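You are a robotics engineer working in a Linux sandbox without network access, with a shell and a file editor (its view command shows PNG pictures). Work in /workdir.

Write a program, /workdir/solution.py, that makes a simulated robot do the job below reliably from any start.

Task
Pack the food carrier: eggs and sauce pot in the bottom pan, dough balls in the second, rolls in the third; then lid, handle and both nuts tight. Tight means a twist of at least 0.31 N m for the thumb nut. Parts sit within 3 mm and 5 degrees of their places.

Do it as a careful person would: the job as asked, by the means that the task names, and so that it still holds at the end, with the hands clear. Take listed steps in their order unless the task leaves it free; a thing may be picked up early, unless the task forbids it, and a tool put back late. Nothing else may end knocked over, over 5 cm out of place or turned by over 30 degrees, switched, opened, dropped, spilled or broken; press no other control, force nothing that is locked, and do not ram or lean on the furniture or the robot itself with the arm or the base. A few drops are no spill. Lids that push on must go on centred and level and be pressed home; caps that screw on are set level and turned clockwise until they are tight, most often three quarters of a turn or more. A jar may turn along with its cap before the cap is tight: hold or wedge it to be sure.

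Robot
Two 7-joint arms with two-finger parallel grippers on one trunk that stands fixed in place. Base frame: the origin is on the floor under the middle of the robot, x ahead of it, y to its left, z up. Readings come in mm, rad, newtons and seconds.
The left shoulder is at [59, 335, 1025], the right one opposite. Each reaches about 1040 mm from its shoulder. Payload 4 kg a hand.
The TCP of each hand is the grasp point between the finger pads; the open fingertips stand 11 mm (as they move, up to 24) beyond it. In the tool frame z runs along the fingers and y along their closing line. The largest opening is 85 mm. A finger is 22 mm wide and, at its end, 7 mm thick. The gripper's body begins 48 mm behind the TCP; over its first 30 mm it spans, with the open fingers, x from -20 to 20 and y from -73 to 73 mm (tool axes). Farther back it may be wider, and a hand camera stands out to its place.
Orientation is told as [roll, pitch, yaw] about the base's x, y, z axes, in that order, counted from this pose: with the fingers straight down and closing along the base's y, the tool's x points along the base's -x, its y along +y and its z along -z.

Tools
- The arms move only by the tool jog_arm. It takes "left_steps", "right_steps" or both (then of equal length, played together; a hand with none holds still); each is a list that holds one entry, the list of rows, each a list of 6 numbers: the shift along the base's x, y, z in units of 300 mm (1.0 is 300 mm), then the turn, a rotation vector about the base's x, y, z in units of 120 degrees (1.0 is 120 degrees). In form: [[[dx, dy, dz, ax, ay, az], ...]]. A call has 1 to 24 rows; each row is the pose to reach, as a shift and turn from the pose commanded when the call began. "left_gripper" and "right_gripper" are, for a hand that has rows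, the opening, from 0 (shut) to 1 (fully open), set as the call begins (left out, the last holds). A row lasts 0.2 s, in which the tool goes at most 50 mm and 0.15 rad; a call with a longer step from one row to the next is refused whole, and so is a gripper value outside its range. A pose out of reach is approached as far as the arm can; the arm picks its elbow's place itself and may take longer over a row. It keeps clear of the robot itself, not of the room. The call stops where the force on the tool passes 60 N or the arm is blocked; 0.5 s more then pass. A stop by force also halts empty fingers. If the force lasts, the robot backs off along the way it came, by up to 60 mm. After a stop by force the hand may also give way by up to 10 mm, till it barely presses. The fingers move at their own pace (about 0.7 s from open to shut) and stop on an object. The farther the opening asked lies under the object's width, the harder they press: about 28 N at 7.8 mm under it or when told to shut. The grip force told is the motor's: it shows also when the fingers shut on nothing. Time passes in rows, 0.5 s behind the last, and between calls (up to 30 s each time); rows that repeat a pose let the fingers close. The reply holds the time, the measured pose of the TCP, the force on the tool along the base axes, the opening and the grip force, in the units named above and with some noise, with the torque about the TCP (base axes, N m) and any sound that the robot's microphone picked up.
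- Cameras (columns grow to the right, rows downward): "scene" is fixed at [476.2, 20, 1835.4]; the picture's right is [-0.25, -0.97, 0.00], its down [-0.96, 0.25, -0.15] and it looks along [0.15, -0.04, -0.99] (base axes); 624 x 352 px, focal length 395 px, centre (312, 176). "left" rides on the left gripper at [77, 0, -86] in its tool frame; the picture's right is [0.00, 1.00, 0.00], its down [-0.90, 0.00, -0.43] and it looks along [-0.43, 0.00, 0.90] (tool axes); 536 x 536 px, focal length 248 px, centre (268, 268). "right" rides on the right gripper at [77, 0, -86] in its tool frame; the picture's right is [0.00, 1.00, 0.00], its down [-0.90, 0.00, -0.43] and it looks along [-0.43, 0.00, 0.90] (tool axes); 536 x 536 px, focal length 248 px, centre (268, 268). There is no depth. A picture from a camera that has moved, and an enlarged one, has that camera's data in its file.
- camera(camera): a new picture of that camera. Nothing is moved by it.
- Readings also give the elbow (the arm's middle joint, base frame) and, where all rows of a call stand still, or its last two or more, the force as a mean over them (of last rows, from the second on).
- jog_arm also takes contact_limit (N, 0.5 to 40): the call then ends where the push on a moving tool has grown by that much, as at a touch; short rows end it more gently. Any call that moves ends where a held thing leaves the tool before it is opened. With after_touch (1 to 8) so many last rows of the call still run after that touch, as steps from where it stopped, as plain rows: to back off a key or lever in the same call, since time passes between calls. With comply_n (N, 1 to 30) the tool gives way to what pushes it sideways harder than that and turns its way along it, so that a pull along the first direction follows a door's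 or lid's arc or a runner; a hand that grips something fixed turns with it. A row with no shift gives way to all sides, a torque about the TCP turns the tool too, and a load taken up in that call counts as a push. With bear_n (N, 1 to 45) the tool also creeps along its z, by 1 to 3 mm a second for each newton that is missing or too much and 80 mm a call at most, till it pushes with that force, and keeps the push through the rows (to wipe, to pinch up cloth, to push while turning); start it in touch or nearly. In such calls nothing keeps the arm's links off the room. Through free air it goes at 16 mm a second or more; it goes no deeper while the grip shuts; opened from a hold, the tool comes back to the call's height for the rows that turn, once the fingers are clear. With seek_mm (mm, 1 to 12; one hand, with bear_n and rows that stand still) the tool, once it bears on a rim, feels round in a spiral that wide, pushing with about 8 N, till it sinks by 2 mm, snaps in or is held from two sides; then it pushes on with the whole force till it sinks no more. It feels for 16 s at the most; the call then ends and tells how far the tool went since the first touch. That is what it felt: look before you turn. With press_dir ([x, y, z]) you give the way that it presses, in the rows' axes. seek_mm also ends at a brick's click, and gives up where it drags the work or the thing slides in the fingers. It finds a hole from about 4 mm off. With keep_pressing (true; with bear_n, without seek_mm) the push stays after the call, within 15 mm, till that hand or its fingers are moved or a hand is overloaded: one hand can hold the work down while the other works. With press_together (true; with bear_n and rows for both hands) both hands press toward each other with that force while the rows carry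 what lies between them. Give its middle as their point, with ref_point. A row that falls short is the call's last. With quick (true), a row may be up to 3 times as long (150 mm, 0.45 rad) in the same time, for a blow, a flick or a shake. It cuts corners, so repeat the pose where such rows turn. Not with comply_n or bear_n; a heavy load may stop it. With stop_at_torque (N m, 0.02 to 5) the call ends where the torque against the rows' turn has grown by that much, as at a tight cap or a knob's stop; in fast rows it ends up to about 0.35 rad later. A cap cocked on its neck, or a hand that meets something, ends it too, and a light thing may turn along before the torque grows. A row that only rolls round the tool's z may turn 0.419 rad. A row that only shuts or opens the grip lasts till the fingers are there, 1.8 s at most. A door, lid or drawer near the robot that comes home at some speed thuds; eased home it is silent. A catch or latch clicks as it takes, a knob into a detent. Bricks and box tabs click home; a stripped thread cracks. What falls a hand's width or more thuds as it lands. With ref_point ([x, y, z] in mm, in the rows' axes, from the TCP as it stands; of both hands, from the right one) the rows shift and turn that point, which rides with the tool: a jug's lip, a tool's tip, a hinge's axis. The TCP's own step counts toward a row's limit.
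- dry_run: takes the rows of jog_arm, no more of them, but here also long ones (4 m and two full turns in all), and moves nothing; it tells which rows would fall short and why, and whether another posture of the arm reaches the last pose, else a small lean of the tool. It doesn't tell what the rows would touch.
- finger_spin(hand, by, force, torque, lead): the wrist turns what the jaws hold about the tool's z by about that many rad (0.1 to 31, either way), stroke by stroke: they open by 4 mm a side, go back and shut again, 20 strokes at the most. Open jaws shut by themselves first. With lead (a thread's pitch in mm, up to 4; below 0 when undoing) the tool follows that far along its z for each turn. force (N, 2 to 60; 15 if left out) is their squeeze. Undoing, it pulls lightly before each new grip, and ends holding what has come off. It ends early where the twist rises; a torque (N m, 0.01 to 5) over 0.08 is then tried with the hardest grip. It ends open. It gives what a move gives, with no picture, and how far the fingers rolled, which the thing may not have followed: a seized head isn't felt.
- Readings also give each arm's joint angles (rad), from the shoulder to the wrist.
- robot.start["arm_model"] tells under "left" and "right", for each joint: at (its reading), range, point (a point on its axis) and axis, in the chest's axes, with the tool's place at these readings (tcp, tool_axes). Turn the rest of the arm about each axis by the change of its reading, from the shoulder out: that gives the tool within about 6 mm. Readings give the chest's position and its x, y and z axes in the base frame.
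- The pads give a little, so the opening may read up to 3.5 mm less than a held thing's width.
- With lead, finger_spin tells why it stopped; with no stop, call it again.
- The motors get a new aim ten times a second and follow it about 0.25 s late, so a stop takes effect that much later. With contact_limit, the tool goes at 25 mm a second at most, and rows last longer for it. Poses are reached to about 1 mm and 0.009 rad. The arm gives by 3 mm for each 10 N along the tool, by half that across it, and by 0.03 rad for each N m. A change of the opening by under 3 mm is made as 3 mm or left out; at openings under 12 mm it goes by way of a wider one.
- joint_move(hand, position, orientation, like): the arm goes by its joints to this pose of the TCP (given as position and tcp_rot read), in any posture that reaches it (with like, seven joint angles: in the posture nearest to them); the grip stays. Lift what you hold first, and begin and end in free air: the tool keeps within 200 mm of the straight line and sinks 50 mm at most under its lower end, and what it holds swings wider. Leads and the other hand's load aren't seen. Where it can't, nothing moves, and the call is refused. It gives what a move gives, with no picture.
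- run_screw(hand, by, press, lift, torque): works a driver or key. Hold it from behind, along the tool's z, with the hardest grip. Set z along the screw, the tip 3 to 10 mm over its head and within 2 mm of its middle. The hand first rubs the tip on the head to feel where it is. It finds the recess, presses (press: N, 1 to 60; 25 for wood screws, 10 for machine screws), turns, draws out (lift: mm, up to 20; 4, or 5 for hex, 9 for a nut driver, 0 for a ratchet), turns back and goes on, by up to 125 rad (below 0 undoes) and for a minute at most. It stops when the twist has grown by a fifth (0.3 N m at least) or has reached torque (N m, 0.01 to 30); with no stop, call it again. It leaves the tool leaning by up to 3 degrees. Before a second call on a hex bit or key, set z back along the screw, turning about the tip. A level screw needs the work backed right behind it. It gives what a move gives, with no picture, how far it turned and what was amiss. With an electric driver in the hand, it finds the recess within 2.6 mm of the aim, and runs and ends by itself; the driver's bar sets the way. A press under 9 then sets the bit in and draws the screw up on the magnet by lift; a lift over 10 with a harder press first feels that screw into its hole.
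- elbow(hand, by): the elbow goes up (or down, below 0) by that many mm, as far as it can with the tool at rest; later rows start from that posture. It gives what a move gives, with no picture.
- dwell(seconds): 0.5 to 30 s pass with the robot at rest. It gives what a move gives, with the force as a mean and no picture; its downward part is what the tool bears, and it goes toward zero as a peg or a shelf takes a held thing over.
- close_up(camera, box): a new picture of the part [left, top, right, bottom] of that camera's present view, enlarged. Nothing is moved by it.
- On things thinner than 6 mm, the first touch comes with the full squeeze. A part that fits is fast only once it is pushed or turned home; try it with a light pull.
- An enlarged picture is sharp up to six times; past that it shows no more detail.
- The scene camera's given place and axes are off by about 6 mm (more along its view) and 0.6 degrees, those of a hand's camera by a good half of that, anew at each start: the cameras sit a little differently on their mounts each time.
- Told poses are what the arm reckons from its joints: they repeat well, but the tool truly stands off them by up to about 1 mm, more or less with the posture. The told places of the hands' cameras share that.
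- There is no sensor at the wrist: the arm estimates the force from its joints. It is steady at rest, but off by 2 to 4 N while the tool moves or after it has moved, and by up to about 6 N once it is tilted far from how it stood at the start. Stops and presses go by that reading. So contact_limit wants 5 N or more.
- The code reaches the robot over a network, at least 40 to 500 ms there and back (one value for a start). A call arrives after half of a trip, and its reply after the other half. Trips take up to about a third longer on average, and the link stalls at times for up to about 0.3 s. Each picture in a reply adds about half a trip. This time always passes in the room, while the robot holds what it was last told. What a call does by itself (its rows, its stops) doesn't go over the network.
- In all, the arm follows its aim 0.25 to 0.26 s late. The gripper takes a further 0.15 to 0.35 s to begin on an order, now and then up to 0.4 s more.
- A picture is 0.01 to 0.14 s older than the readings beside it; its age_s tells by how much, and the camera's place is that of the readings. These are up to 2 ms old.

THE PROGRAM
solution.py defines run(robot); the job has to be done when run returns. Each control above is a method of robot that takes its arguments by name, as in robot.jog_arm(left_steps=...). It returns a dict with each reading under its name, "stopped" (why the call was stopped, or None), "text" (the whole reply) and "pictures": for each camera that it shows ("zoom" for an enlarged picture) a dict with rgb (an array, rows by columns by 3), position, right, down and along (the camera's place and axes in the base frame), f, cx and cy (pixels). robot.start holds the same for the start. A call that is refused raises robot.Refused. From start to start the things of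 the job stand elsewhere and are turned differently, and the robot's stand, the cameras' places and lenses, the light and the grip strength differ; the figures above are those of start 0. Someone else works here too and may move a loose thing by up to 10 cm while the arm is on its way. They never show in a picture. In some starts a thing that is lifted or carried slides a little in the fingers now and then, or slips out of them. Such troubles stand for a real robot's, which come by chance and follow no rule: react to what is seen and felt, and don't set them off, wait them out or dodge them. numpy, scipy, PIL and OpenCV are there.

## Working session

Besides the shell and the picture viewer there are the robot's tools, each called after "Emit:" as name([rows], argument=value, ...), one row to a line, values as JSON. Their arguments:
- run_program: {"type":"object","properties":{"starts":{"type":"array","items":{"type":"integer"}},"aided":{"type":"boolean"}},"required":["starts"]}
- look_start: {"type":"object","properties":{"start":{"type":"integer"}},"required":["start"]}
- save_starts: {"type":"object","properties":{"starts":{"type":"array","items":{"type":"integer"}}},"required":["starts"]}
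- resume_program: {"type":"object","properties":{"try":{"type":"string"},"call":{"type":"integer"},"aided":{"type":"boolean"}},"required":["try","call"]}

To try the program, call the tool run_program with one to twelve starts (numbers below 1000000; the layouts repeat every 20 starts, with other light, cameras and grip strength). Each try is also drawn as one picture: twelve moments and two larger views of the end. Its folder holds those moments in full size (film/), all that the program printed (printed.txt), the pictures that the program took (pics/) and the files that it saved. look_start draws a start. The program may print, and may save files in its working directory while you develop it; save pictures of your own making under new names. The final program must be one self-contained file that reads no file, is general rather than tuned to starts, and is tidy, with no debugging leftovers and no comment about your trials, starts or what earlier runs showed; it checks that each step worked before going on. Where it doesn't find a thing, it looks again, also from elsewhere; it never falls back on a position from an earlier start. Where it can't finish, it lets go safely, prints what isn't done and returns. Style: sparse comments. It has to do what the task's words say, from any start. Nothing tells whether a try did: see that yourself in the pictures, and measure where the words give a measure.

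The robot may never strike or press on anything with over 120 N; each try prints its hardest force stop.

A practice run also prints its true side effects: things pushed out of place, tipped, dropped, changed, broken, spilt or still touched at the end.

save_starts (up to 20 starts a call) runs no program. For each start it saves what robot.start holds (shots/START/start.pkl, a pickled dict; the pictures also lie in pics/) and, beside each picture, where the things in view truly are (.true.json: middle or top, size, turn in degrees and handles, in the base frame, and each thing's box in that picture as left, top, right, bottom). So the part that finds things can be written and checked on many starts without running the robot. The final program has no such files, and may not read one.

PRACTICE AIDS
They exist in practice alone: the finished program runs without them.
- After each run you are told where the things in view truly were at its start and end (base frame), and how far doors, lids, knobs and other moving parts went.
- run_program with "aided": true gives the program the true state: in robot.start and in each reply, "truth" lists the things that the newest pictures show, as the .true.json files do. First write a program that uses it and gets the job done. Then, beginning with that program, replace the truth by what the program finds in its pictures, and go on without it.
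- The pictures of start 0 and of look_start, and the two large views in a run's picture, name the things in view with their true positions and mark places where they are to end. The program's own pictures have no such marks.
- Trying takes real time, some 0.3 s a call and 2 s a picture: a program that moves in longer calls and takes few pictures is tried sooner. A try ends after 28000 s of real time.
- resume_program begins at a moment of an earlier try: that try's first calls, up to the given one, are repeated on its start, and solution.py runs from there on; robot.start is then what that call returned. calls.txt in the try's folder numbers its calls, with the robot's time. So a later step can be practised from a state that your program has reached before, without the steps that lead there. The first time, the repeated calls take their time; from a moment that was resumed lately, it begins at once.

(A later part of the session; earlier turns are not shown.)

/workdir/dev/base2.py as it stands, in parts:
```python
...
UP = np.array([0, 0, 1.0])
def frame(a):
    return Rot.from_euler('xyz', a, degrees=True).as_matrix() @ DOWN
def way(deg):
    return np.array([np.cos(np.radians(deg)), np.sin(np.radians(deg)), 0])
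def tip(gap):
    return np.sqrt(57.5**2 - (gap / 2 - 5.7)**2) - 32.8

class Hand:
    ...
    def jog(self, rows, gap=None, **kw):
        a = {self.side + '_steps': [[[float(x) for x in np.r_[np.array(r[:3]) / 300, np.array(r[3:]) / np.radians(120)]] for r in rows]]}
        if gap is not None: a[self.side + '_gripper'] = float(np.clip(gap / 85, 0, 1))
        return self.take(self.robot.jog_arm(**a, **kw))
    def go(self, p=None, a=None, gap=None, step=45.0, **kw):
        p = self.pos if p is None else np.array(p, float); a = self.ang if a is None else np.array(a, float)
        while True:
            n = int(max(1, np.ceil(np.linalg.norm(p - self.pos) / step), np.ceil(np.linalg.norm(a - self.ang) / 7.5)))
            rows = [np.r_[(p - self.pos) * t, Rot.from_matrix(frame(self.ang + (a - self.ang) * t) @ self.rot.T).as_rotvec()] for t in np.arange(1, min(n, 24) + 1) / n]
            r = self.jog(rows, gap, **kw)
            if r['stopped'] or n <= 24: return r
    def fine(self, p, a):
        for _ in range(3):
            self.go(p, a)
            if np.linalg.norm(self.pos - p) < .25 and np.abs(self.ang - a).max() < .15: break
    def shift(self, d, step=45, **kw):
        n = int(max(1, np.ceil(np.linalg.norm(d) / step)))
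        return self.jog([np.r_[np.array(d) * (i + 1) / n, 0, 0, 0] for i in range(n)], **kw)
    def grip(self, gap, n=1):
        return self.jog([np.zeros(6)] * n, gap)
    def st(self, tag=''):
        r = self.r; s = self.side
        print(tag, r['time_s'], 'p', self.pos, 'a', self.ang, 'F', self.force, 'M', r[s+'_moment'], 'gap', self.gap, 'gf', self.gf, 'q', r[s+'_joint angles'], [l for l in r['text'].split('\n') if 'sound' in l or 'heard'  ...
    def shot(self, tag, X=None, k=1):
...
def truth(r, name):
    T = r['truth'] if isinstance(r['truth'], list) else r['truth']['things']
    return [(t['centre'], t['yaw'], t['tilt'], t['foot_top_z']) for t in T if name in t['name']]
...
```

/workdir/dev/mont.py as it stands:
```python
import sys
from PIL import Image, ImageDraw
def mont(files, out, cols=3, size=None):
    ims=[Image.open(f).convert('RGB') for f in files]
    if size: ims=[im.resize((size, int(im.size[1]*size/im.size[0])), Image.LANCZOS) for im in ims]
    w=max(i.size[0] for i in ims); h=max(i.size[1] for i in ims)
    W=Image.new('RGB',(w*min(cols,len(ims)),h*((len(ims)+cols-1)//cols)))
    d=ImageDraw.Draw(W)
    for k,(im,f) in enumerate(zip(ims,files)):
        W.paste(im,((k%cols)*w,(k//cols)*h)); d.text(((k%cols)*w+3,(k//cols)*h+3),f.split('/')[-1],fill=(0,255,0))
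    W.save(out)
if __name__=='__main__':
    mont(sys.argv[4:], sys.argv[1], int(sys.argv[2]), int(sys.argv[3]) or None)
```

View /workdir/tmp/m1.png

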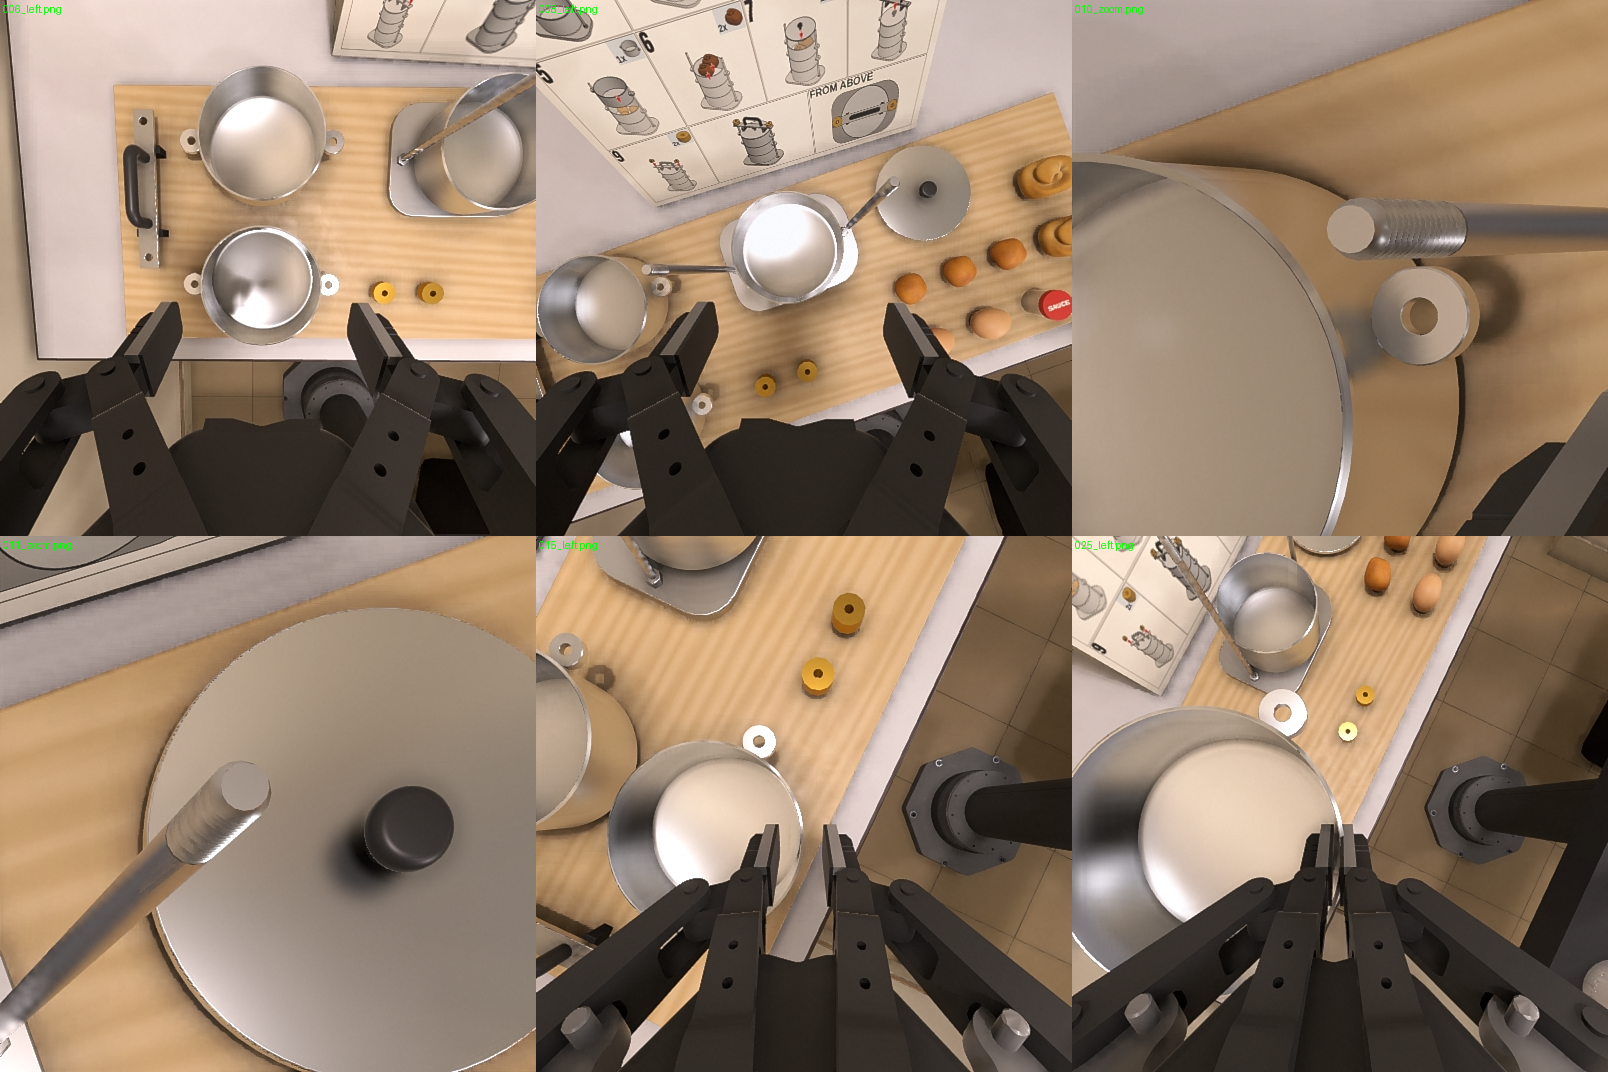

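View /workdir/tmp/m2.png

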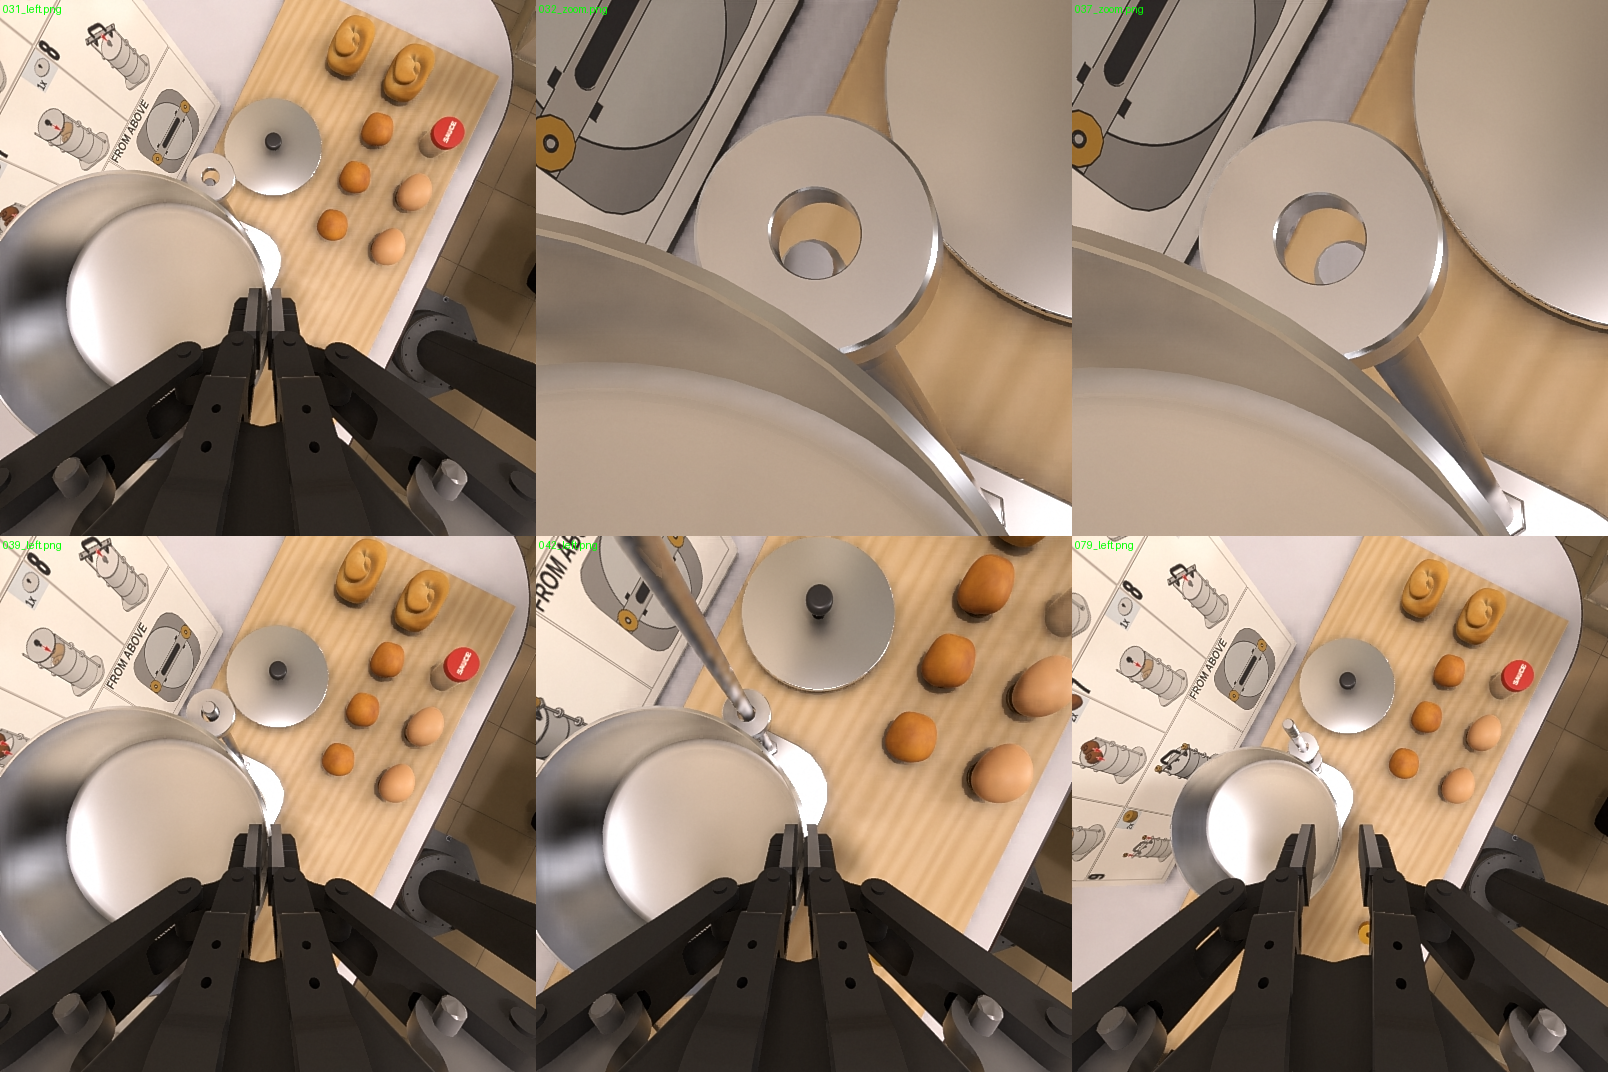

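```bash
cd /workdir; cd runs/010_start0/pics; python3 ../../../dev/mont.py /workdir/tmp/m1.png 3 0 083_right.png 099_right.png 105_right.png 109_left.png 124_left.png 125_zoom.png; cat ../calls.txt | sed -n 76,102p; grep -n "handle\|hover" ../printed.txt | tail -12 | cut -c1-250
```

```text
76 124.9 s jog_arm
77 126.1 s jog_arm
78 127.5 s jog_arm
79 128.8 s jog_arm
80 129.3 s camera
81 132.3 s jog_arm
82 132.8 s camera
83 134.6 s jog_arm
84 135.9 s jog_arm
85 136.4 s camera
86 139.3 s jog_arm
87 142.2 s jog_arm
88 142.6 s camera
89 144.4 s jog_arm
90 145.5 s jog_arm
91 146.7 s jog_arm
92 148.3 s jog_arm
93 149.9 s jog_arm
94 151.4 s jog_arm
95 153.3 s jog_arm
96 153.9 s camera
97 157.8 s jog_arm
98 159.0 s jog_arm
99 160.2 s jog_arm
100 161.3 s jog_arm
101 161.7 s camera
102 162.5 s close_up
7:hover 47.2 p [725.2  15.  982.3] a [  0.    25.67 114.99] F [-0.7  0.4 -3.2] M [-0.12, 0.12, 0.34] gap 4.1 gf 25.3 q [0.023, 1.044, -1.014, 0.761, 0.609, 1.223, 0.518] []
21:hover 87.9 p [724.1  14.5 982.3] a [  0.11  25.67 114.94] F [ 0.1  0.9 -2.8] M [-0.17, 0.17, 0.36] gap 4.1 gf 24.2 q [0.023, 1.044, -1.012, 0.763, 0.606, 1.223, 0.52] []
39:at handle 148.3 p [742.7 445.4 801.5] a [-24.98   8.08 179.62] F [ 1.   0.6 -1.5] M [-0.28, 0.02, 0.36] gap 30.0 gf 0.1 q [-0.143, 1.101, -0.412, 1.002, 0.916, 1.134, -0.492] []
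40:handle gripped 149.9 p [742.9 445.7 801.8] a [-24.92   8.14 179.62] F [ 1.4  0.9 -1.8] M [-0.28, 0.11, 0.36] gap 13.9 gf 28.2 q [-0.143, 1.101, -0.414, 1.0, 0.916, 1.136, -0.489] []
42:hover 161.3 p [ 783.7   40.7 1006.1] a [-25.1    7.62  89.78] F [ 0.1 -0.2 -2.2] M [-0.05, -0.05, 0.31] gap 13.7 gf 27.8 q [0.171, 1.016, -0.897, 0.66, 0.909, 1.241, 0.85] []
45:handle seat 164.6 p [ 784.    40.3 1002. ] a [-25.61   7.79  89.67] F [0.4 0.  0.3] M [-0.05, 0.22, 0.28] gap 13.7 gf 27.7 q [0.164, 1.012, -0.892, 0.688, 0.909, 1.215, 0.836] []
```

View /workdir/tmp/m1.png

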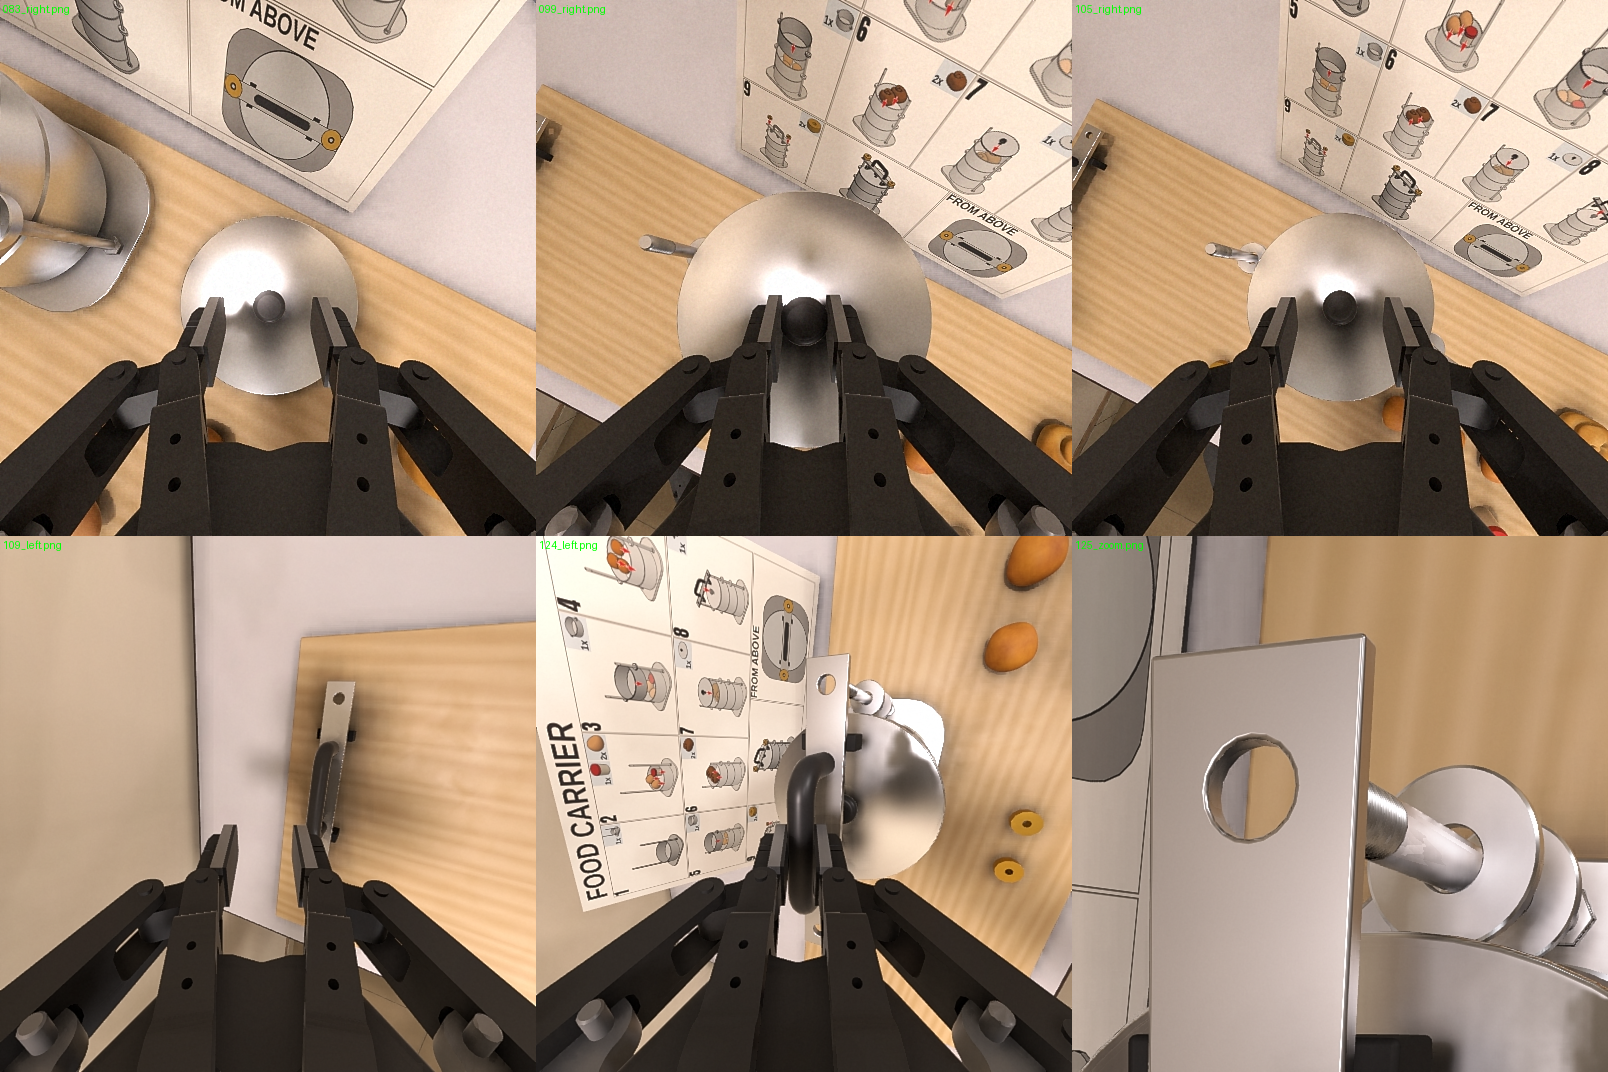

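```bash
cd /workdir; cat dev/base2.py > solution.py; cat >> solution.py <<'EOF'

def spin(h, c, deg, dz=0, n=None, **kw):
    n = n or int(np.ceil(abs(deg) / 8.2))
    rows = []
    for t in np.arange(1, n + 1) / n:
        w = np.radians(deg * t) * UP
        v = (h.pos - c) * [1, 1, 0]
        rows.append(np.r_[Rot.from_rotvec(w).apply(v) - v + dz * t * UP, w])
    return h.jog(rows, **kw)

def run(robot):
    L = Hand(robot, 'left'); R = Hand(robot, 'right')
    C = np.array([789, 40, 0.])
    r = L.shot('h'); print(truth(r, 'handle'), truth(r, 'bottom'))
    for _ in range(2):
        T_ = truth(r, 'handle')[0]
        a2 = L.ang + [0, 0, (-90 - T_[1] + 90) % 180 - 90]
        L.fine(C + L.pos[2] * UP + Rot.from_euler('z', a2[2] - L.ang[2], degrees=True).apply(L.pos - T_[0]) * [1, 1, 0], a2)
        r = L.shot('h'); print(truth(r, 'handle'))
    L.shift([0, 0, -44], step=4, contact_limit=6); L.st('handle seat'); r = L.shot('handle seat'); print(truth(r, 'handle'))
    L.grip(30); L.shift(-50 * L.rot[:, 2]); r = L.shot('handle done'); print(truth(r, 'handle'), truth(r, 'lid'))
    L.go([660, 160, 1020], [0, 30, 165], gap=44); r = L.shot('side')
    a = np.array([0, 30, 165.]); T = frame(a)
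    g = (2 + 5.5) * UP - tip(29) * T[:, 2] + 3 * way(a[2] + 180)
    N = np.array([614, 140, 728.])
    L.go(N + g + 60 * UP, a); r = L.shot('nut before'); print(truth(r, 'nut'))
    L.fine(N + g + 25 * UP, a); L.shift([0, 0, -25], step=8); L.st('at nut'); L.grip(0); L.st('gripped')
    L.shift([0, 0, 20], step=10); r = L.shot('nut held'); print(truth(r, 'nut'))
    rod = np.array([789, 123, 949.5])
    a[2] = 195; T = frame(a); g = (2 + 5.5) * UP - tip(29) * T[:, 2] + 3 * way(a[2] + 180)
    L.go([630, 140, 1000], a); L.go(rod + g + 30 * UP, a); L.fine(rod + g + 8 * UP, a); r = L.shot('nut hover'); print(truth(r, 'nut'))
    n = [t for t in truth(r, 'nut') if t[0][2] > 900][0]
    L.fine(L.pos + (rod - n[0]) * [1, 1, 0], a); r = L.shot('nut hover', rod + 20 * UP, 5); print(truth(r, 'nut')); L.st('hover')
    L.shift([0, 0, -30], step=2, contact_limit=5); L.st('touch'); r = L.shot('nut on', rod + 10 * UP, 5); print(truth(r, 'nut'))
    for k in range(5):
        spin(L, rod, -60, bear_n=5, press_dir=[0, 0, -1]); L.st('turned'); r = L.shot('turned', rod + 10 * UP, 4); print(truth(r, 'nut'))
        L.grip(38); r = L.shot('open', rod + 10 * UP, 4); print(truth(r, 'nut'))
        spin(L, rod, 60); L.st('back'); L.grip(0); L.st('shut')
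    print(r['text'])
EOF
```

```text
(no output)
```

Emit:
resume_program(try="010_start0", call=100, aided=true)

```text
start 0: the program ran to its end; ended at 267 s after 67 calls; force stops 0; side effects: carrier handle is still touched; carrier nut is still touched; picture: runs/011_start0/film.png
truly, at the start (base frame, mm): stacking pan middle [629.0, 305.0, 757.0], turned -90.0 degrees; stacking pan middle [799.0, 305.0, 757.0], turned -90.0 degrees; boiled egg middle [594.0, -113.0, 748.0], turned -88.0 degrees; boiled egg middle [594.0, -198.0, 748.0], turned -88.0 degrees; sauce pot middle [594.0, -280.0, 747.0], turned -90.0 degrees; dough ball middle [678.0, -107.0, 745.0], turned -84.0 degrees; dough ball middle [678.0, -182.0, 745.0], turned -84.0 degrees; dough ball middle [678.0, -257.0, 745.0], turned -84.0 degrees; knotted roll middle [674.0, -345.0, 748.0], turned -90.0 degrees; knotted roll middle [764.0, -345.0, 748.0], turned -90.0 degrees; carrier lid middle [804.0, -175.0, 742.0], turned -90.0 degrees; carrier handle middle [744.0, 450.0, 763.0], turned 0.0 degrees; thumb nut middle [614.0, 140.0, 736.0], turned -90.0 degrees; thumb nut middle [614.0, 75.0, 736.0], turned -90.0 degrees; carrier parts board middle [714.0, 40.0, 725.0], turned -90.0 degrees; bottom pan middle [789.0, 40.0, 839.0], turned -90.0 degrees
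truly, at the end (base frame, mm): stacking pan middle [790.0, 41.0, 818.0], turned -90.0 degrees; stacking pan middle [789.0, 39.0, 872.0], turned -90.0 degrees; boiled egg middle [594.0, -113.0, 748.0], turned -88.0 degrees; boiled egg middle [594.0, -198.0, 748.0], turned -88.0 degrees; sauce pot middle [594.0, -280.0, 747.0], turned -90.0 degrees; dough ball middle [678.0, -107.0, 745.0], turned -84.0 degrees; dough ball middle [678.0, -182.0, 745.0], turned -84.0 degrees; dough ball middle [678.0, -257.0, 745.0], turned -84.0 degrees; knotted roll middle [674.0, -345.0, 748.0], turned -90.0 degrees; knotted roll middle [764.0, -345.0, 748.0], turned -90.0 degrees; carrier lid middle [790.0, 40.0, 909.0], turned -91.0 degrees; carrier handle middle [791.0, 41.0, 939.0], turned -90.0 degrees; thumb nut middle [790.0, 123.0, 941.0], turned 25.0 degrees; thumb nut middle [614.0, 75.0, 736.0], turned -90.0 degrees; bottom pan middle [790.0, 40.0, 839.0], turned -90.0 degrees; carrier parts board middle [714.0, 40.0, 725.0], turned -90.0 degrees
  30.08 194.99] F [1.4 2.  0.3] M [-0.22, 0.0, 0.28] gap 38.9 gf 0.0 q [0.403, 0.852, -0.017, 0.976, 0.417, 0.932, -0.859] []
shut 235.2 p [777.8 119.9 955.4] a [  0.    30.08 194.76] F [-0.1  0.7  1. ] M [-0.25, 0.02, 0.2] gap 29.5 gf 27.6 q [0.405, 0.85, -0.017, 0.976, 0.417, 0.932, -0.857] []
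turned 237.7 p [781.3 131.8 955. ] a [ -0.17  30.08 134.82] F [0.3 0.6 5.6] M [-0.24, 0.08, 0.02] gap 29.5 gf 27.6 q [-0.117, 0.932, -0.665, 0.976, 0.305, 0.894, 0.454] []
[([789.0, 123.0, 941.0], 128.0, 0, [933.0, 949.0]), ([614.0, 75.0, 736.0], -90.0, 0, [728.0, 744.0])]
[([789.0, 123.0, 941.0], 128.0, 0, [933.0, 949.0]), ([614.0, 75.0, 736.0], -90.0, 0, [728.0, 744.0])]
back 243.5 p [777.7 119.3 954.3] a [  0.57  30.08 195.22] F [-0.3  2.   3.4] M [-0.32, 0.03, 0.01] gap 38.9 gf 0.1 q [0.417, 0.846, 0.016, 0.986, 0.38, 0.915, -0.845] []
shut 245.3 p [777.6 119.6 955.5] a [  0.17  30.37 195.22] F [-1.6  1.7  3.3] M [-0.4, -0.15, 0.21] gap 27.6 gf 27.6 q [0.424, 0.848, 0.023, 0.983, 0.384, 0.92, -0.852] []
turned 247.9 p [780.9 132.1 955.3] a [  0.    30.37 135.45] F [-3.5  2.   7.5] M [-0.2, -0.16, 0.27] gap 27.6 gf 28.2 q [-0.112, 0.923, -0.641, 0.984, 0.276, 0.883, 0.461] []
[([789.0, 123.0, 941.0], 67.0, 0, [933.0, 949.0]), ([614.0, 75.0, 736.0], -90.0, 0, [728.0, 744.0])]
[([789.0, 123.0, 941.0], 67.0, 0, [933.0, 949.0]), ([614.0, 75.0, 736.0], -90.0, 0, [728.0, 744.0])]
back 254.0 p [775.7 118.8 953.1] a [  0.69  30.19 195.1 ] F [-0.1 -0.2  3.4] M [-0.28, 0.23, 0.38] gap 39.1 gf 1.0 q [0.433, 0.841, 0.049, 1.002, 0.351, 0.897, -0.833] []
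shut 256.0 p [775.3 119.1 955.3] a [  0.52  30.48 194.99] F [-1.8  0.2  4.4] M [-0.25, 0.12, 0.26] gap 29.3 gf 27.7 q [0.436, 0.838, 0.052, 1.004, 0.354, 0.899, -0.836] []
turned 258.7 p [780.7 132.7 955. ] a [ -0.11  30.71 134.87] F [-0.6  0.1  5.8] M [-0.33, -0.04, 0.21] gap 28.1 gf 27.9 q [-0.11, 0.918, -0.621, 0.993, 0.248, 0.871, 0.485] []
[([790.0, 123.0, 941.0], 21.0, 0, [933.0, 949.0]), ([614.0, 75.0, 736.0], -90.0, 0, [728.0, 744.0])]
[([790.0, 123.0, 941.0], 21.0, 0, [933.0, 949.0]), ([614.0, 75.0, 736.0], -90.0, 0, [728.0, 744.0])]
back 264.7 p [773.  117.8 952.7] a [  0.52  29.62 194.93] F [-4.1 -0.3  2.9] M [-0.44, 0.05, 0.14] gap 39.6 gf 0.7 q [0.443, 0.841, 0.072, 0.998, 0.319, 0.908, -0.812] []
shut 266.6 p [772.3 118.5 955.1] a [  0.52  29.97 194.76] F [-8.4  1.3  4.5] M [-0.54, 0.13, 0.15] gap 29.3 gf 28.1 q [0.447, 0.834, 0.075, 1.009, 0.325, 0.901, -0.815] []
4.00 times; it has an f, cx and cy of its own
```

```bash
cd /workdir; cut -c1-175 runs/011_start0/printed.txt | head -40; cd runs/011_start0/pics; ls *png | tr '\n' ' '
```

```text
[([790.0, 39.0, 967.0], -86.0, 2, [931.0, 1003.0])] [([789.0, 40.0, 839.0], -90.0, 0, [728.0, 949.0])]
[([789.0, 39.0, 966.0], -91.0, 2, [931.0, 1002.0])]
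[([790.0, 40.0, 968.0], -90.0, 2, [932.0, 1003.0])]
   STOP stopped in row 10 (left hand): the force on the tool changed by as much as was asked; the commanded pose now lies on the row's line, as far along as the tool got
handle seat 173.7 p [783.7  42.8 977.5] a [-25.84   7.91  86.4 ] F [ 0.9  1.8 -0.8] M [-0.25, 0.04, 0.35] gap 13.9 gf 28.1 q [0.119, 1.019, -0.895, 0.777, 0.904, 1.133, 0.864]
[([789.0, 40.0, 939.0], -90.0, 1, [902.0, 975.0])]
[([788.0, 40.0, 939.0], -90.0, 1, [902.0, 975.0])] [([789.0, 40.0, 909.0], -90.0, 1, [894.0, 924.0])]
[([614.0, 140.0, 736.0], -90.0, 0, [728.0, 744.0]), ([614.0, 75.0, 736.0], -90.0, 0, [728.0, 744.0])]
at nut 190.8 p [605.1 142.7 757. ] a [  0.06  29.91 165.3 ] F [-0.6  1.  -1.1] M [-0.19, -0.23, 0.37] gap 43.9 gf 0.1 q [0.595, 0.826, 0.349, 1.955, 0.913, -0.222, -1.11] []
gripped 192.4 p [604.9 142.8 757. ] a [  0.    29.91 165.18] F [-0.4  1.  -0.8] M [-0.28, -0.16, 0.28] gap 28.8 gf 27.9 q [0.595, 0.826, 0.351, 1.957, 0.913, -0.222, -1.11] []
[([615.0, 140.0, 756.0], -89.0, 0, [747.0, 764.0]), ([614.0, 75.0, 736.0], -90.0, 0, [728.0, 744.0])]
[([789.0, 123.0, 964.0], -53.0, 2, [955.0, 972.0]), ([614.0, 75.0, 736.0], -90.0, 0, [728.0, 744.0])]
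[([789.0, 123.0, 964.0], -53.0, 2, [955.0, 972.0]), ([614.0, 75.0, 736.0], -90.0, 0, [728.0, 744.0])]
hover 206.9 p [780.9 120.7 985.1] a [  0.23  29.91 195.22] F [ 1.5  0.  -1.3] M [-0.15, 0.05, 0.3] gap 28.1 gf 27.5 q [0.36, 0.846, -0.122, 0.892, 0.483, 1.033, -0.86] []
   STOP stopped in row 15 (left hand): the force on the tool changed by as much as was asked; the commanded pose now lies on the row's line, as far along as the tool got
touch 211.8 p [780.6 120.4 963.5] a [  0.23  29.91 195.22] F [ 0.5 -0.2 -2.7] M [-0.16, -0.34, 0.39] gap 27.6 gf 27.7 q [0.365, 0.859, -0.11, 0.939, 0.49, 0.979, -0.885] []
[([789.0, 123.0, 942.0], -52.0, 0, [934.0, 950.0]), ([614.0, 75.0, 736.0], -90.0, 0, [728.0, 744.0])]
turned 215.0 p [782.9 129.7 963.2] a [ -0.11  30.31 134.93] F [-0.9  2.7  6. ] M [-0.45, 0.3, 0.19] gap 27.6 gf 27.4 q [-0.129, 0.946, -0.726, 0.949, 0.367, 0.925, 0.422] []
[([789.0, 123.0, 941.0], -113.0, 0, [933.0, 949.0]), ([614.0, 75.0, 736.0], -90.0, 0, [728.0, 744.0])]
[([789.0, 123.0, 941.0], -113.0, 0, [933.0, 949.0]), ([614.0, 75.0, 736.0], -90.0, 0, [728.0, 744.0])]
back 221.2 p [779.7 121.3 956.9] a [  0.    30.25 194.82] F [ 2.   1.1 -0.8] M [-0.24, 0.2, 0.29] gap 37.9 gf 0.0 q [0.386, 0.852, -0.059, 0.97, 0.456, 0.939, -0.873] []
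shut 223.5 p [779.5 120.  958. ] a [  0.    30.02 194.99] F [ 1.4 -0.2 -0.2] M [-0.45, 0.12, 0.28] gap 29.5 gf 28.5 q [0.387, 0.857, -0.059, 0.956, 0.452, 0.955, -0.873] []
turned 226.2 p [782.2 130.7 957.6] a [  0.11  30.31 134.87] F [-0.9 -1.1  5.9] M [-0.05, 0.05, 0.27] gap 29.5 gf 28.1 q [-0.124, 0.941, -0.696, 0.965, 0.333, 0.906, 0.44] []
[([789.0, 123.0, 941.0], -172.0, 0, [933.0, 949.0]), ([614.0, 75.0, 736.0], -90.0, 0, [728.0, 744.0])]
[([789.0, 123.0, 941.0], -172.0, 0, [933.0, 949.0]), ([614.0, 75.0, 736.0], -90.0, 0, [728.0, 744.0])]
back 233.3 p [778.6 121.6 954.9] a [  0.    30.08 194.99] F [1.4 2.  0.3] M [-0.22, 0.0, 0.28] gap 38.9 gf 0.0 q [0.403, 0.852, -0.017, 0.976, 0.417, 0.932, -0.859] []
shut 235.2 p [777.8 119.9 955.4] a [  0.    30.08 194.76] F [-0.1  0.7  1. ] M [-0.25, 0.02, 0.2] gap 29.5 gf 27.6 q [0.405, 0.85, -0.017, 0.976, 0.417, 0.932, -0.857] []
turned 237.7 p [781.3 131.8 955. ] a [ -0.17  30.08 134.82] F [0.3 0.6 5.6] M [-0.24, 0.08, 0.02] gap 29.5 gf 27.6 q [-0.117, 0.932, -0.665, 0.976, 0.305, 0.894, 0.454] []
[([789.0, 123.0, 941.0], 128.0, 0, [933.0, 949.0]), ([614.0, 75.0, 736.0], -90.0, 0, [728.0, 744.0])]
[([789.0, 123.0, 941.0], 128.0, 0, [933.0, 949.0]), ([614.0, 75.0, 736.0], -90.0, 0, [728.0, 744.0])]
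back 243.5 p [777.7 119.3 954.3] a [  0.57  30.08 195.22] F [-0.3  2.   3.4] M [-0.32, 0.03, 0.01] gap 38.9 gf 0.1 q [0.417, 0.846, 0.016, 0.986, 0.38, 0.915, -0.845] []
shut 245.3 p [777.6 119.6 955.5] a [  0.17  30.37 195.22] F [-1.6  1.7  3.3] M [-0.4, -0.15, 0.21] gap 27.6 gf 27.6 q [0.424, 0.848, 0.023, 0.983, 0.384, 0.92, -0.852] []
turned 247.9 p [780.9 132.1 955.3] a [  0.    30.37 135.45] F [-3.5  2.   7.5] M [-0.2, -0.16, 0.27] gap 27.6 gf 28.2 q [-0.112, 0.923, -0.641, 0.984, 0.276, 0.883, 0.461] []
[([789.0, 123.0, 941.0], 67.0, 0, [933.0, 949.0]), ([614.0, 75.0, 736.0], -90.0, 0, [728.0, 744.0])]
[([789.0, 123.0, 941.0], 67.0, 0, [933.0, 949.0]), ([614.0, 75.0, 736.0], -90.0, 0, [728.0, 744.0])]
back 254.0 p [775.7 118.8 953.1] a [  0.69  30.19 195.1 ] F [-0.1 -0.2  3.4] M [-0.28, 0.23, 0.38] gap 39.1 gf 1.0 q [0.433, 0.841, 0.049, 1.002, 0.351, 0.897, -0.833] []
shut 256.0 p [775.3 119.1 955.3] a [  0.52  30.48 194.99] F [-1.8  0.2  4.4] M [-0.25, 0.12, 0.26] gap 29.3 gf 27.7 q [0.436, 0.838, 0.052, 1.004, 0.354, 0.899, -0.836] []
turned 258.7 p [780.7 132.7 955. ] a [ -0.11  30.71 134.87] F [-0.6  0.1  5.8] M [-0.33, -0.04, 0.21] gap 28.1 gf 27.9 q [-0.11, 0.918, -0.621, 0.993, 0.248, 0.871, 0.485] []
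[([790.0, 123.0, 941.0], 21.0, 0, [933.0, 949.0]), ([614.0, 75.0, 736.0], -90.0, 0, [728.0, 744.0])]
[([790.0, 123.0, 941.0], 21.0, 0, [933.0, 949.0]), ([614.0, 75.0, 736.0], -90.0, 0, [728.0, 744.0])]
125_left.png 129_left.png 134_left.png 136_left.png 140_left.png 142_left.png 144_left.png 152_left.png 159_left.png 163_zoom.png 166_zoom.png 168_zoom.png 170_zoom.png 175_zoom.png 178_zoom.png 182_zoom.png 184_zoom.png 189_zoom.png 191_zoom.png 196_zoom.png 198_zoom.png 
```

```bash
cd /workdir; cd runs/011_start0/pics; python3 ../../../dev/mont.py /workdir/tmp/m1.png 3 0 142_left.png 144_left.png 152_left.png 159_left.png 163_zoom.png 166_zoom.png 170_zoom.png 178_zoom.png 198_zoom.png; cat ../calls.txt | sed -n 126,145p
```

```text
126 196.6 s jog_arm
127 198.7 s jog_arm
128 200.0 s jog_arm
129 201.2 s jog_arm
130 202.6 s jog_arm
131 203.1 s camera
132 204.5 s jog_arm
133 205.8 s jog_arm
134 206.9 s jog_arm
135 207.4 s close_up
136 211.8 s jog_arm
137 212.2 s close_up
138 215.0 s jog_arm
139 215.5 s close_up
140 218.0 s jog_arm
141 218.4 s close_up
142 221.2 s jog_arm
143 223.5 s jog_arm
144 226.2 s jog_arm
145 226.7 s close_up
```

View /workdir/tmp/m1.png

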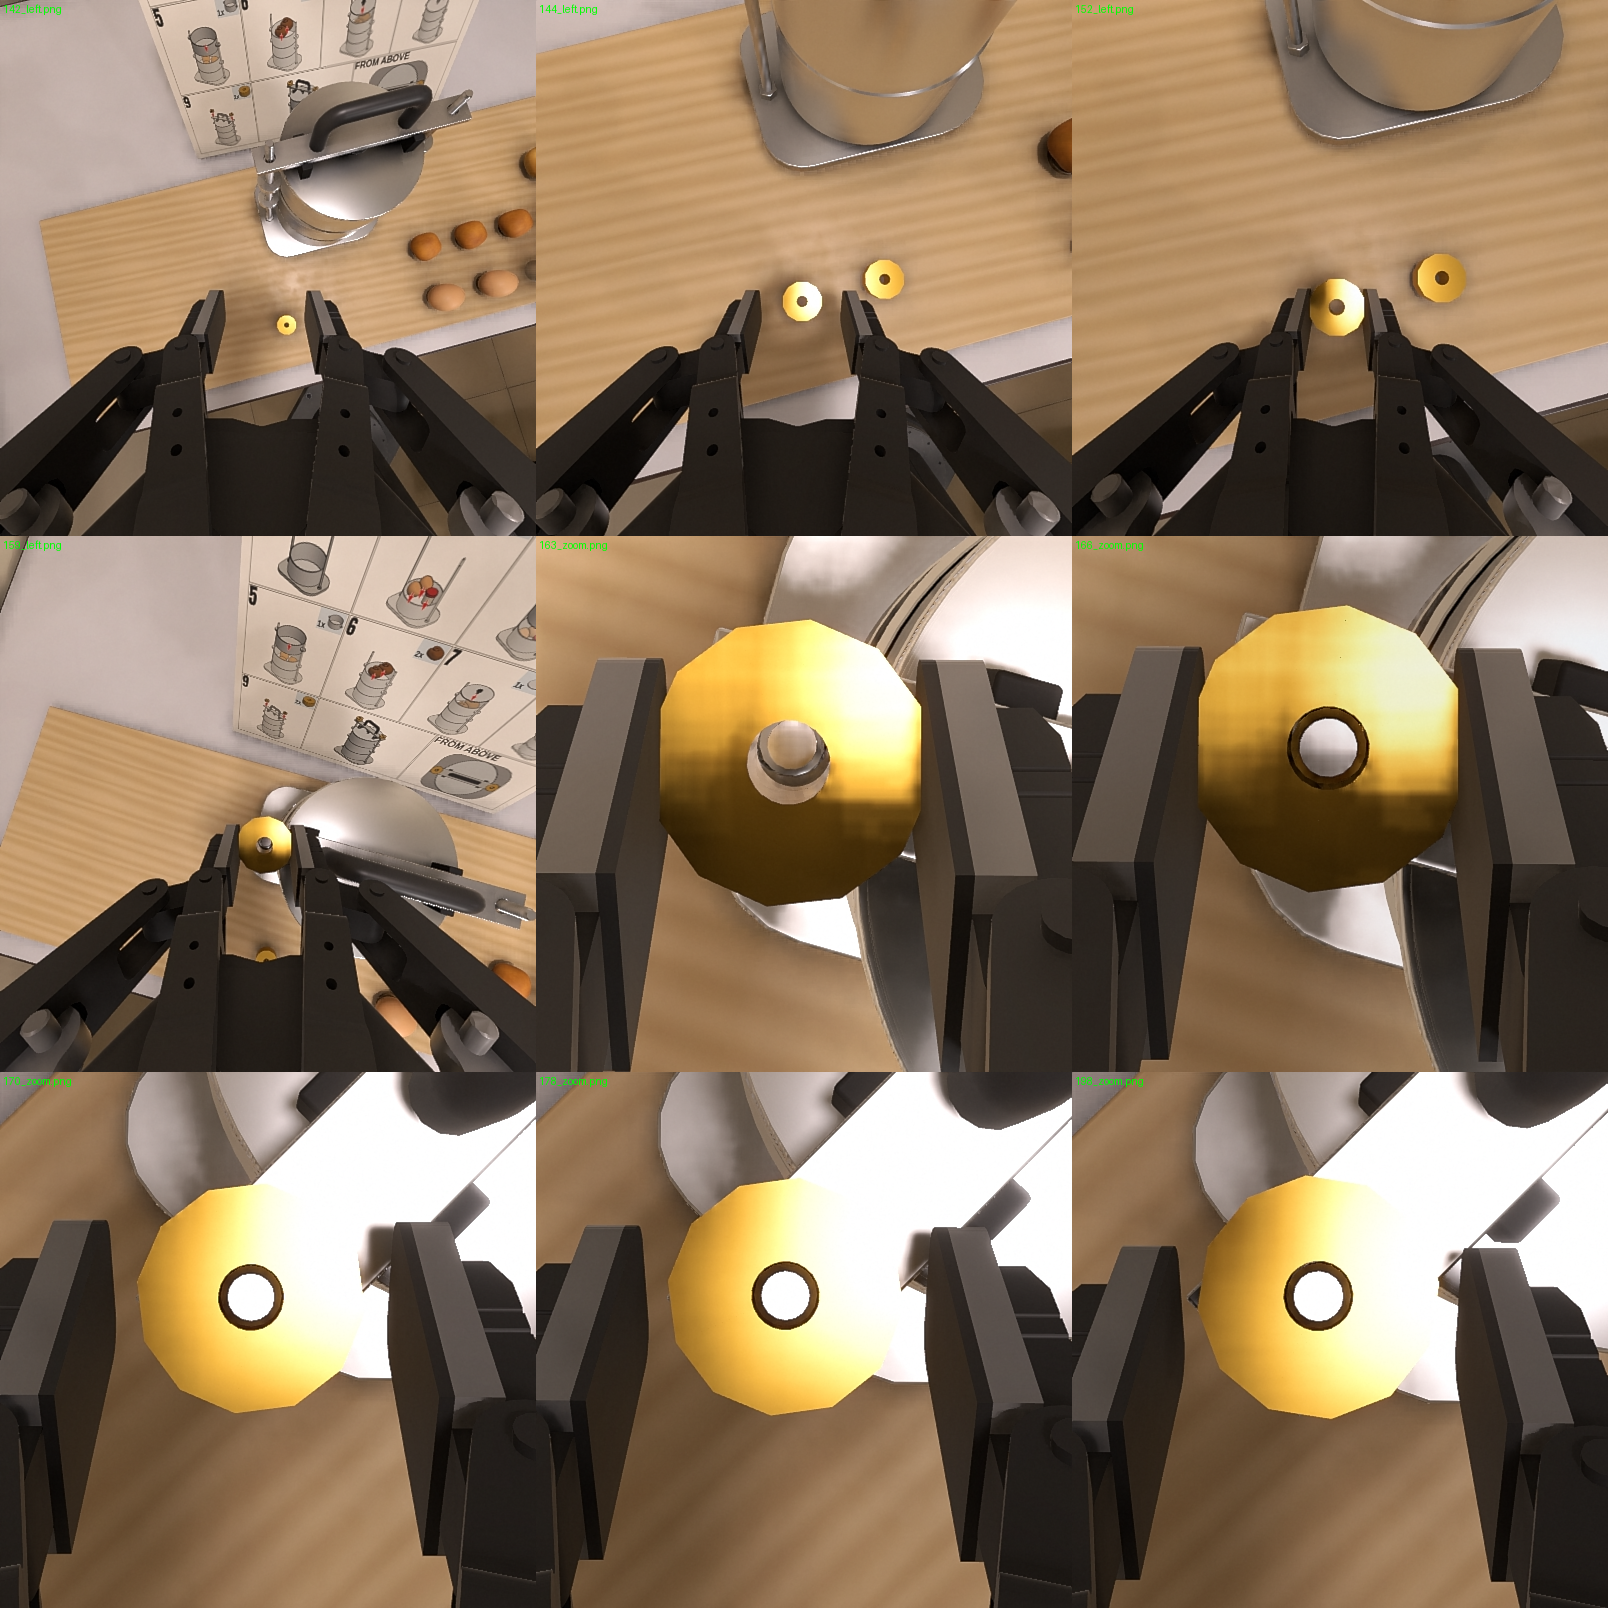

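```bash
cd /workdir; cat dev/base2.py > solution.py; cat >> solution.py <<'EOF'

def spin(h, c, deg, dz=0, n=None, hold=0, **kw):
    n = n or int(np.ceil(abs(deg) / 8.2))
    rows = []
    for t in np.arange(1, n + 1) / n:
        w = np.radians(deg * t) * UP
        v = (h.pos - c) * [1, 1, 0]
        rows.append(np.r_[Rot.from_rotvec(w).apply(v) - v + dz * t * UP, w])
    return h.jog(rows + rows[-1:] * hold, **kw)

def pose(rod, yaw, z):
    a = np.array([0, 30, yaw]); T = frame(a)
    return np.r_[rod[:2], z] + (2 + 5.5) * UP - tip(29) * T[:, 2] + 3 * way(a[2] + 180), a

def run(robot):
    L = Hand(robot, 'left')
    rod = np.array([789, 123, 949.5])
    L.grip(38)
    for k in range(24):
        L.go(*pose(rod, 200, 934 - .3 * k)); L.go(*pose(rod, 200, 934 - .3 * k)); L.grip(0); m0 = np.array(L.r['left_moment']); L.st('shut')
        r = spin(L, rod, -90, -.4, stop_at_torque=0.4); L.st('turned')
        stop = r['stopped']
        if stop: print(r['text'])
        r = L.shot('turned', rod + 10 * UP, 3); print(truth(r, 'nut')[0], truth(r, 'handle'), truth(r, 'bottom'))
        L.grip(38)
        if stop and k > 2: break
EOF
```

```text
(no output)
```

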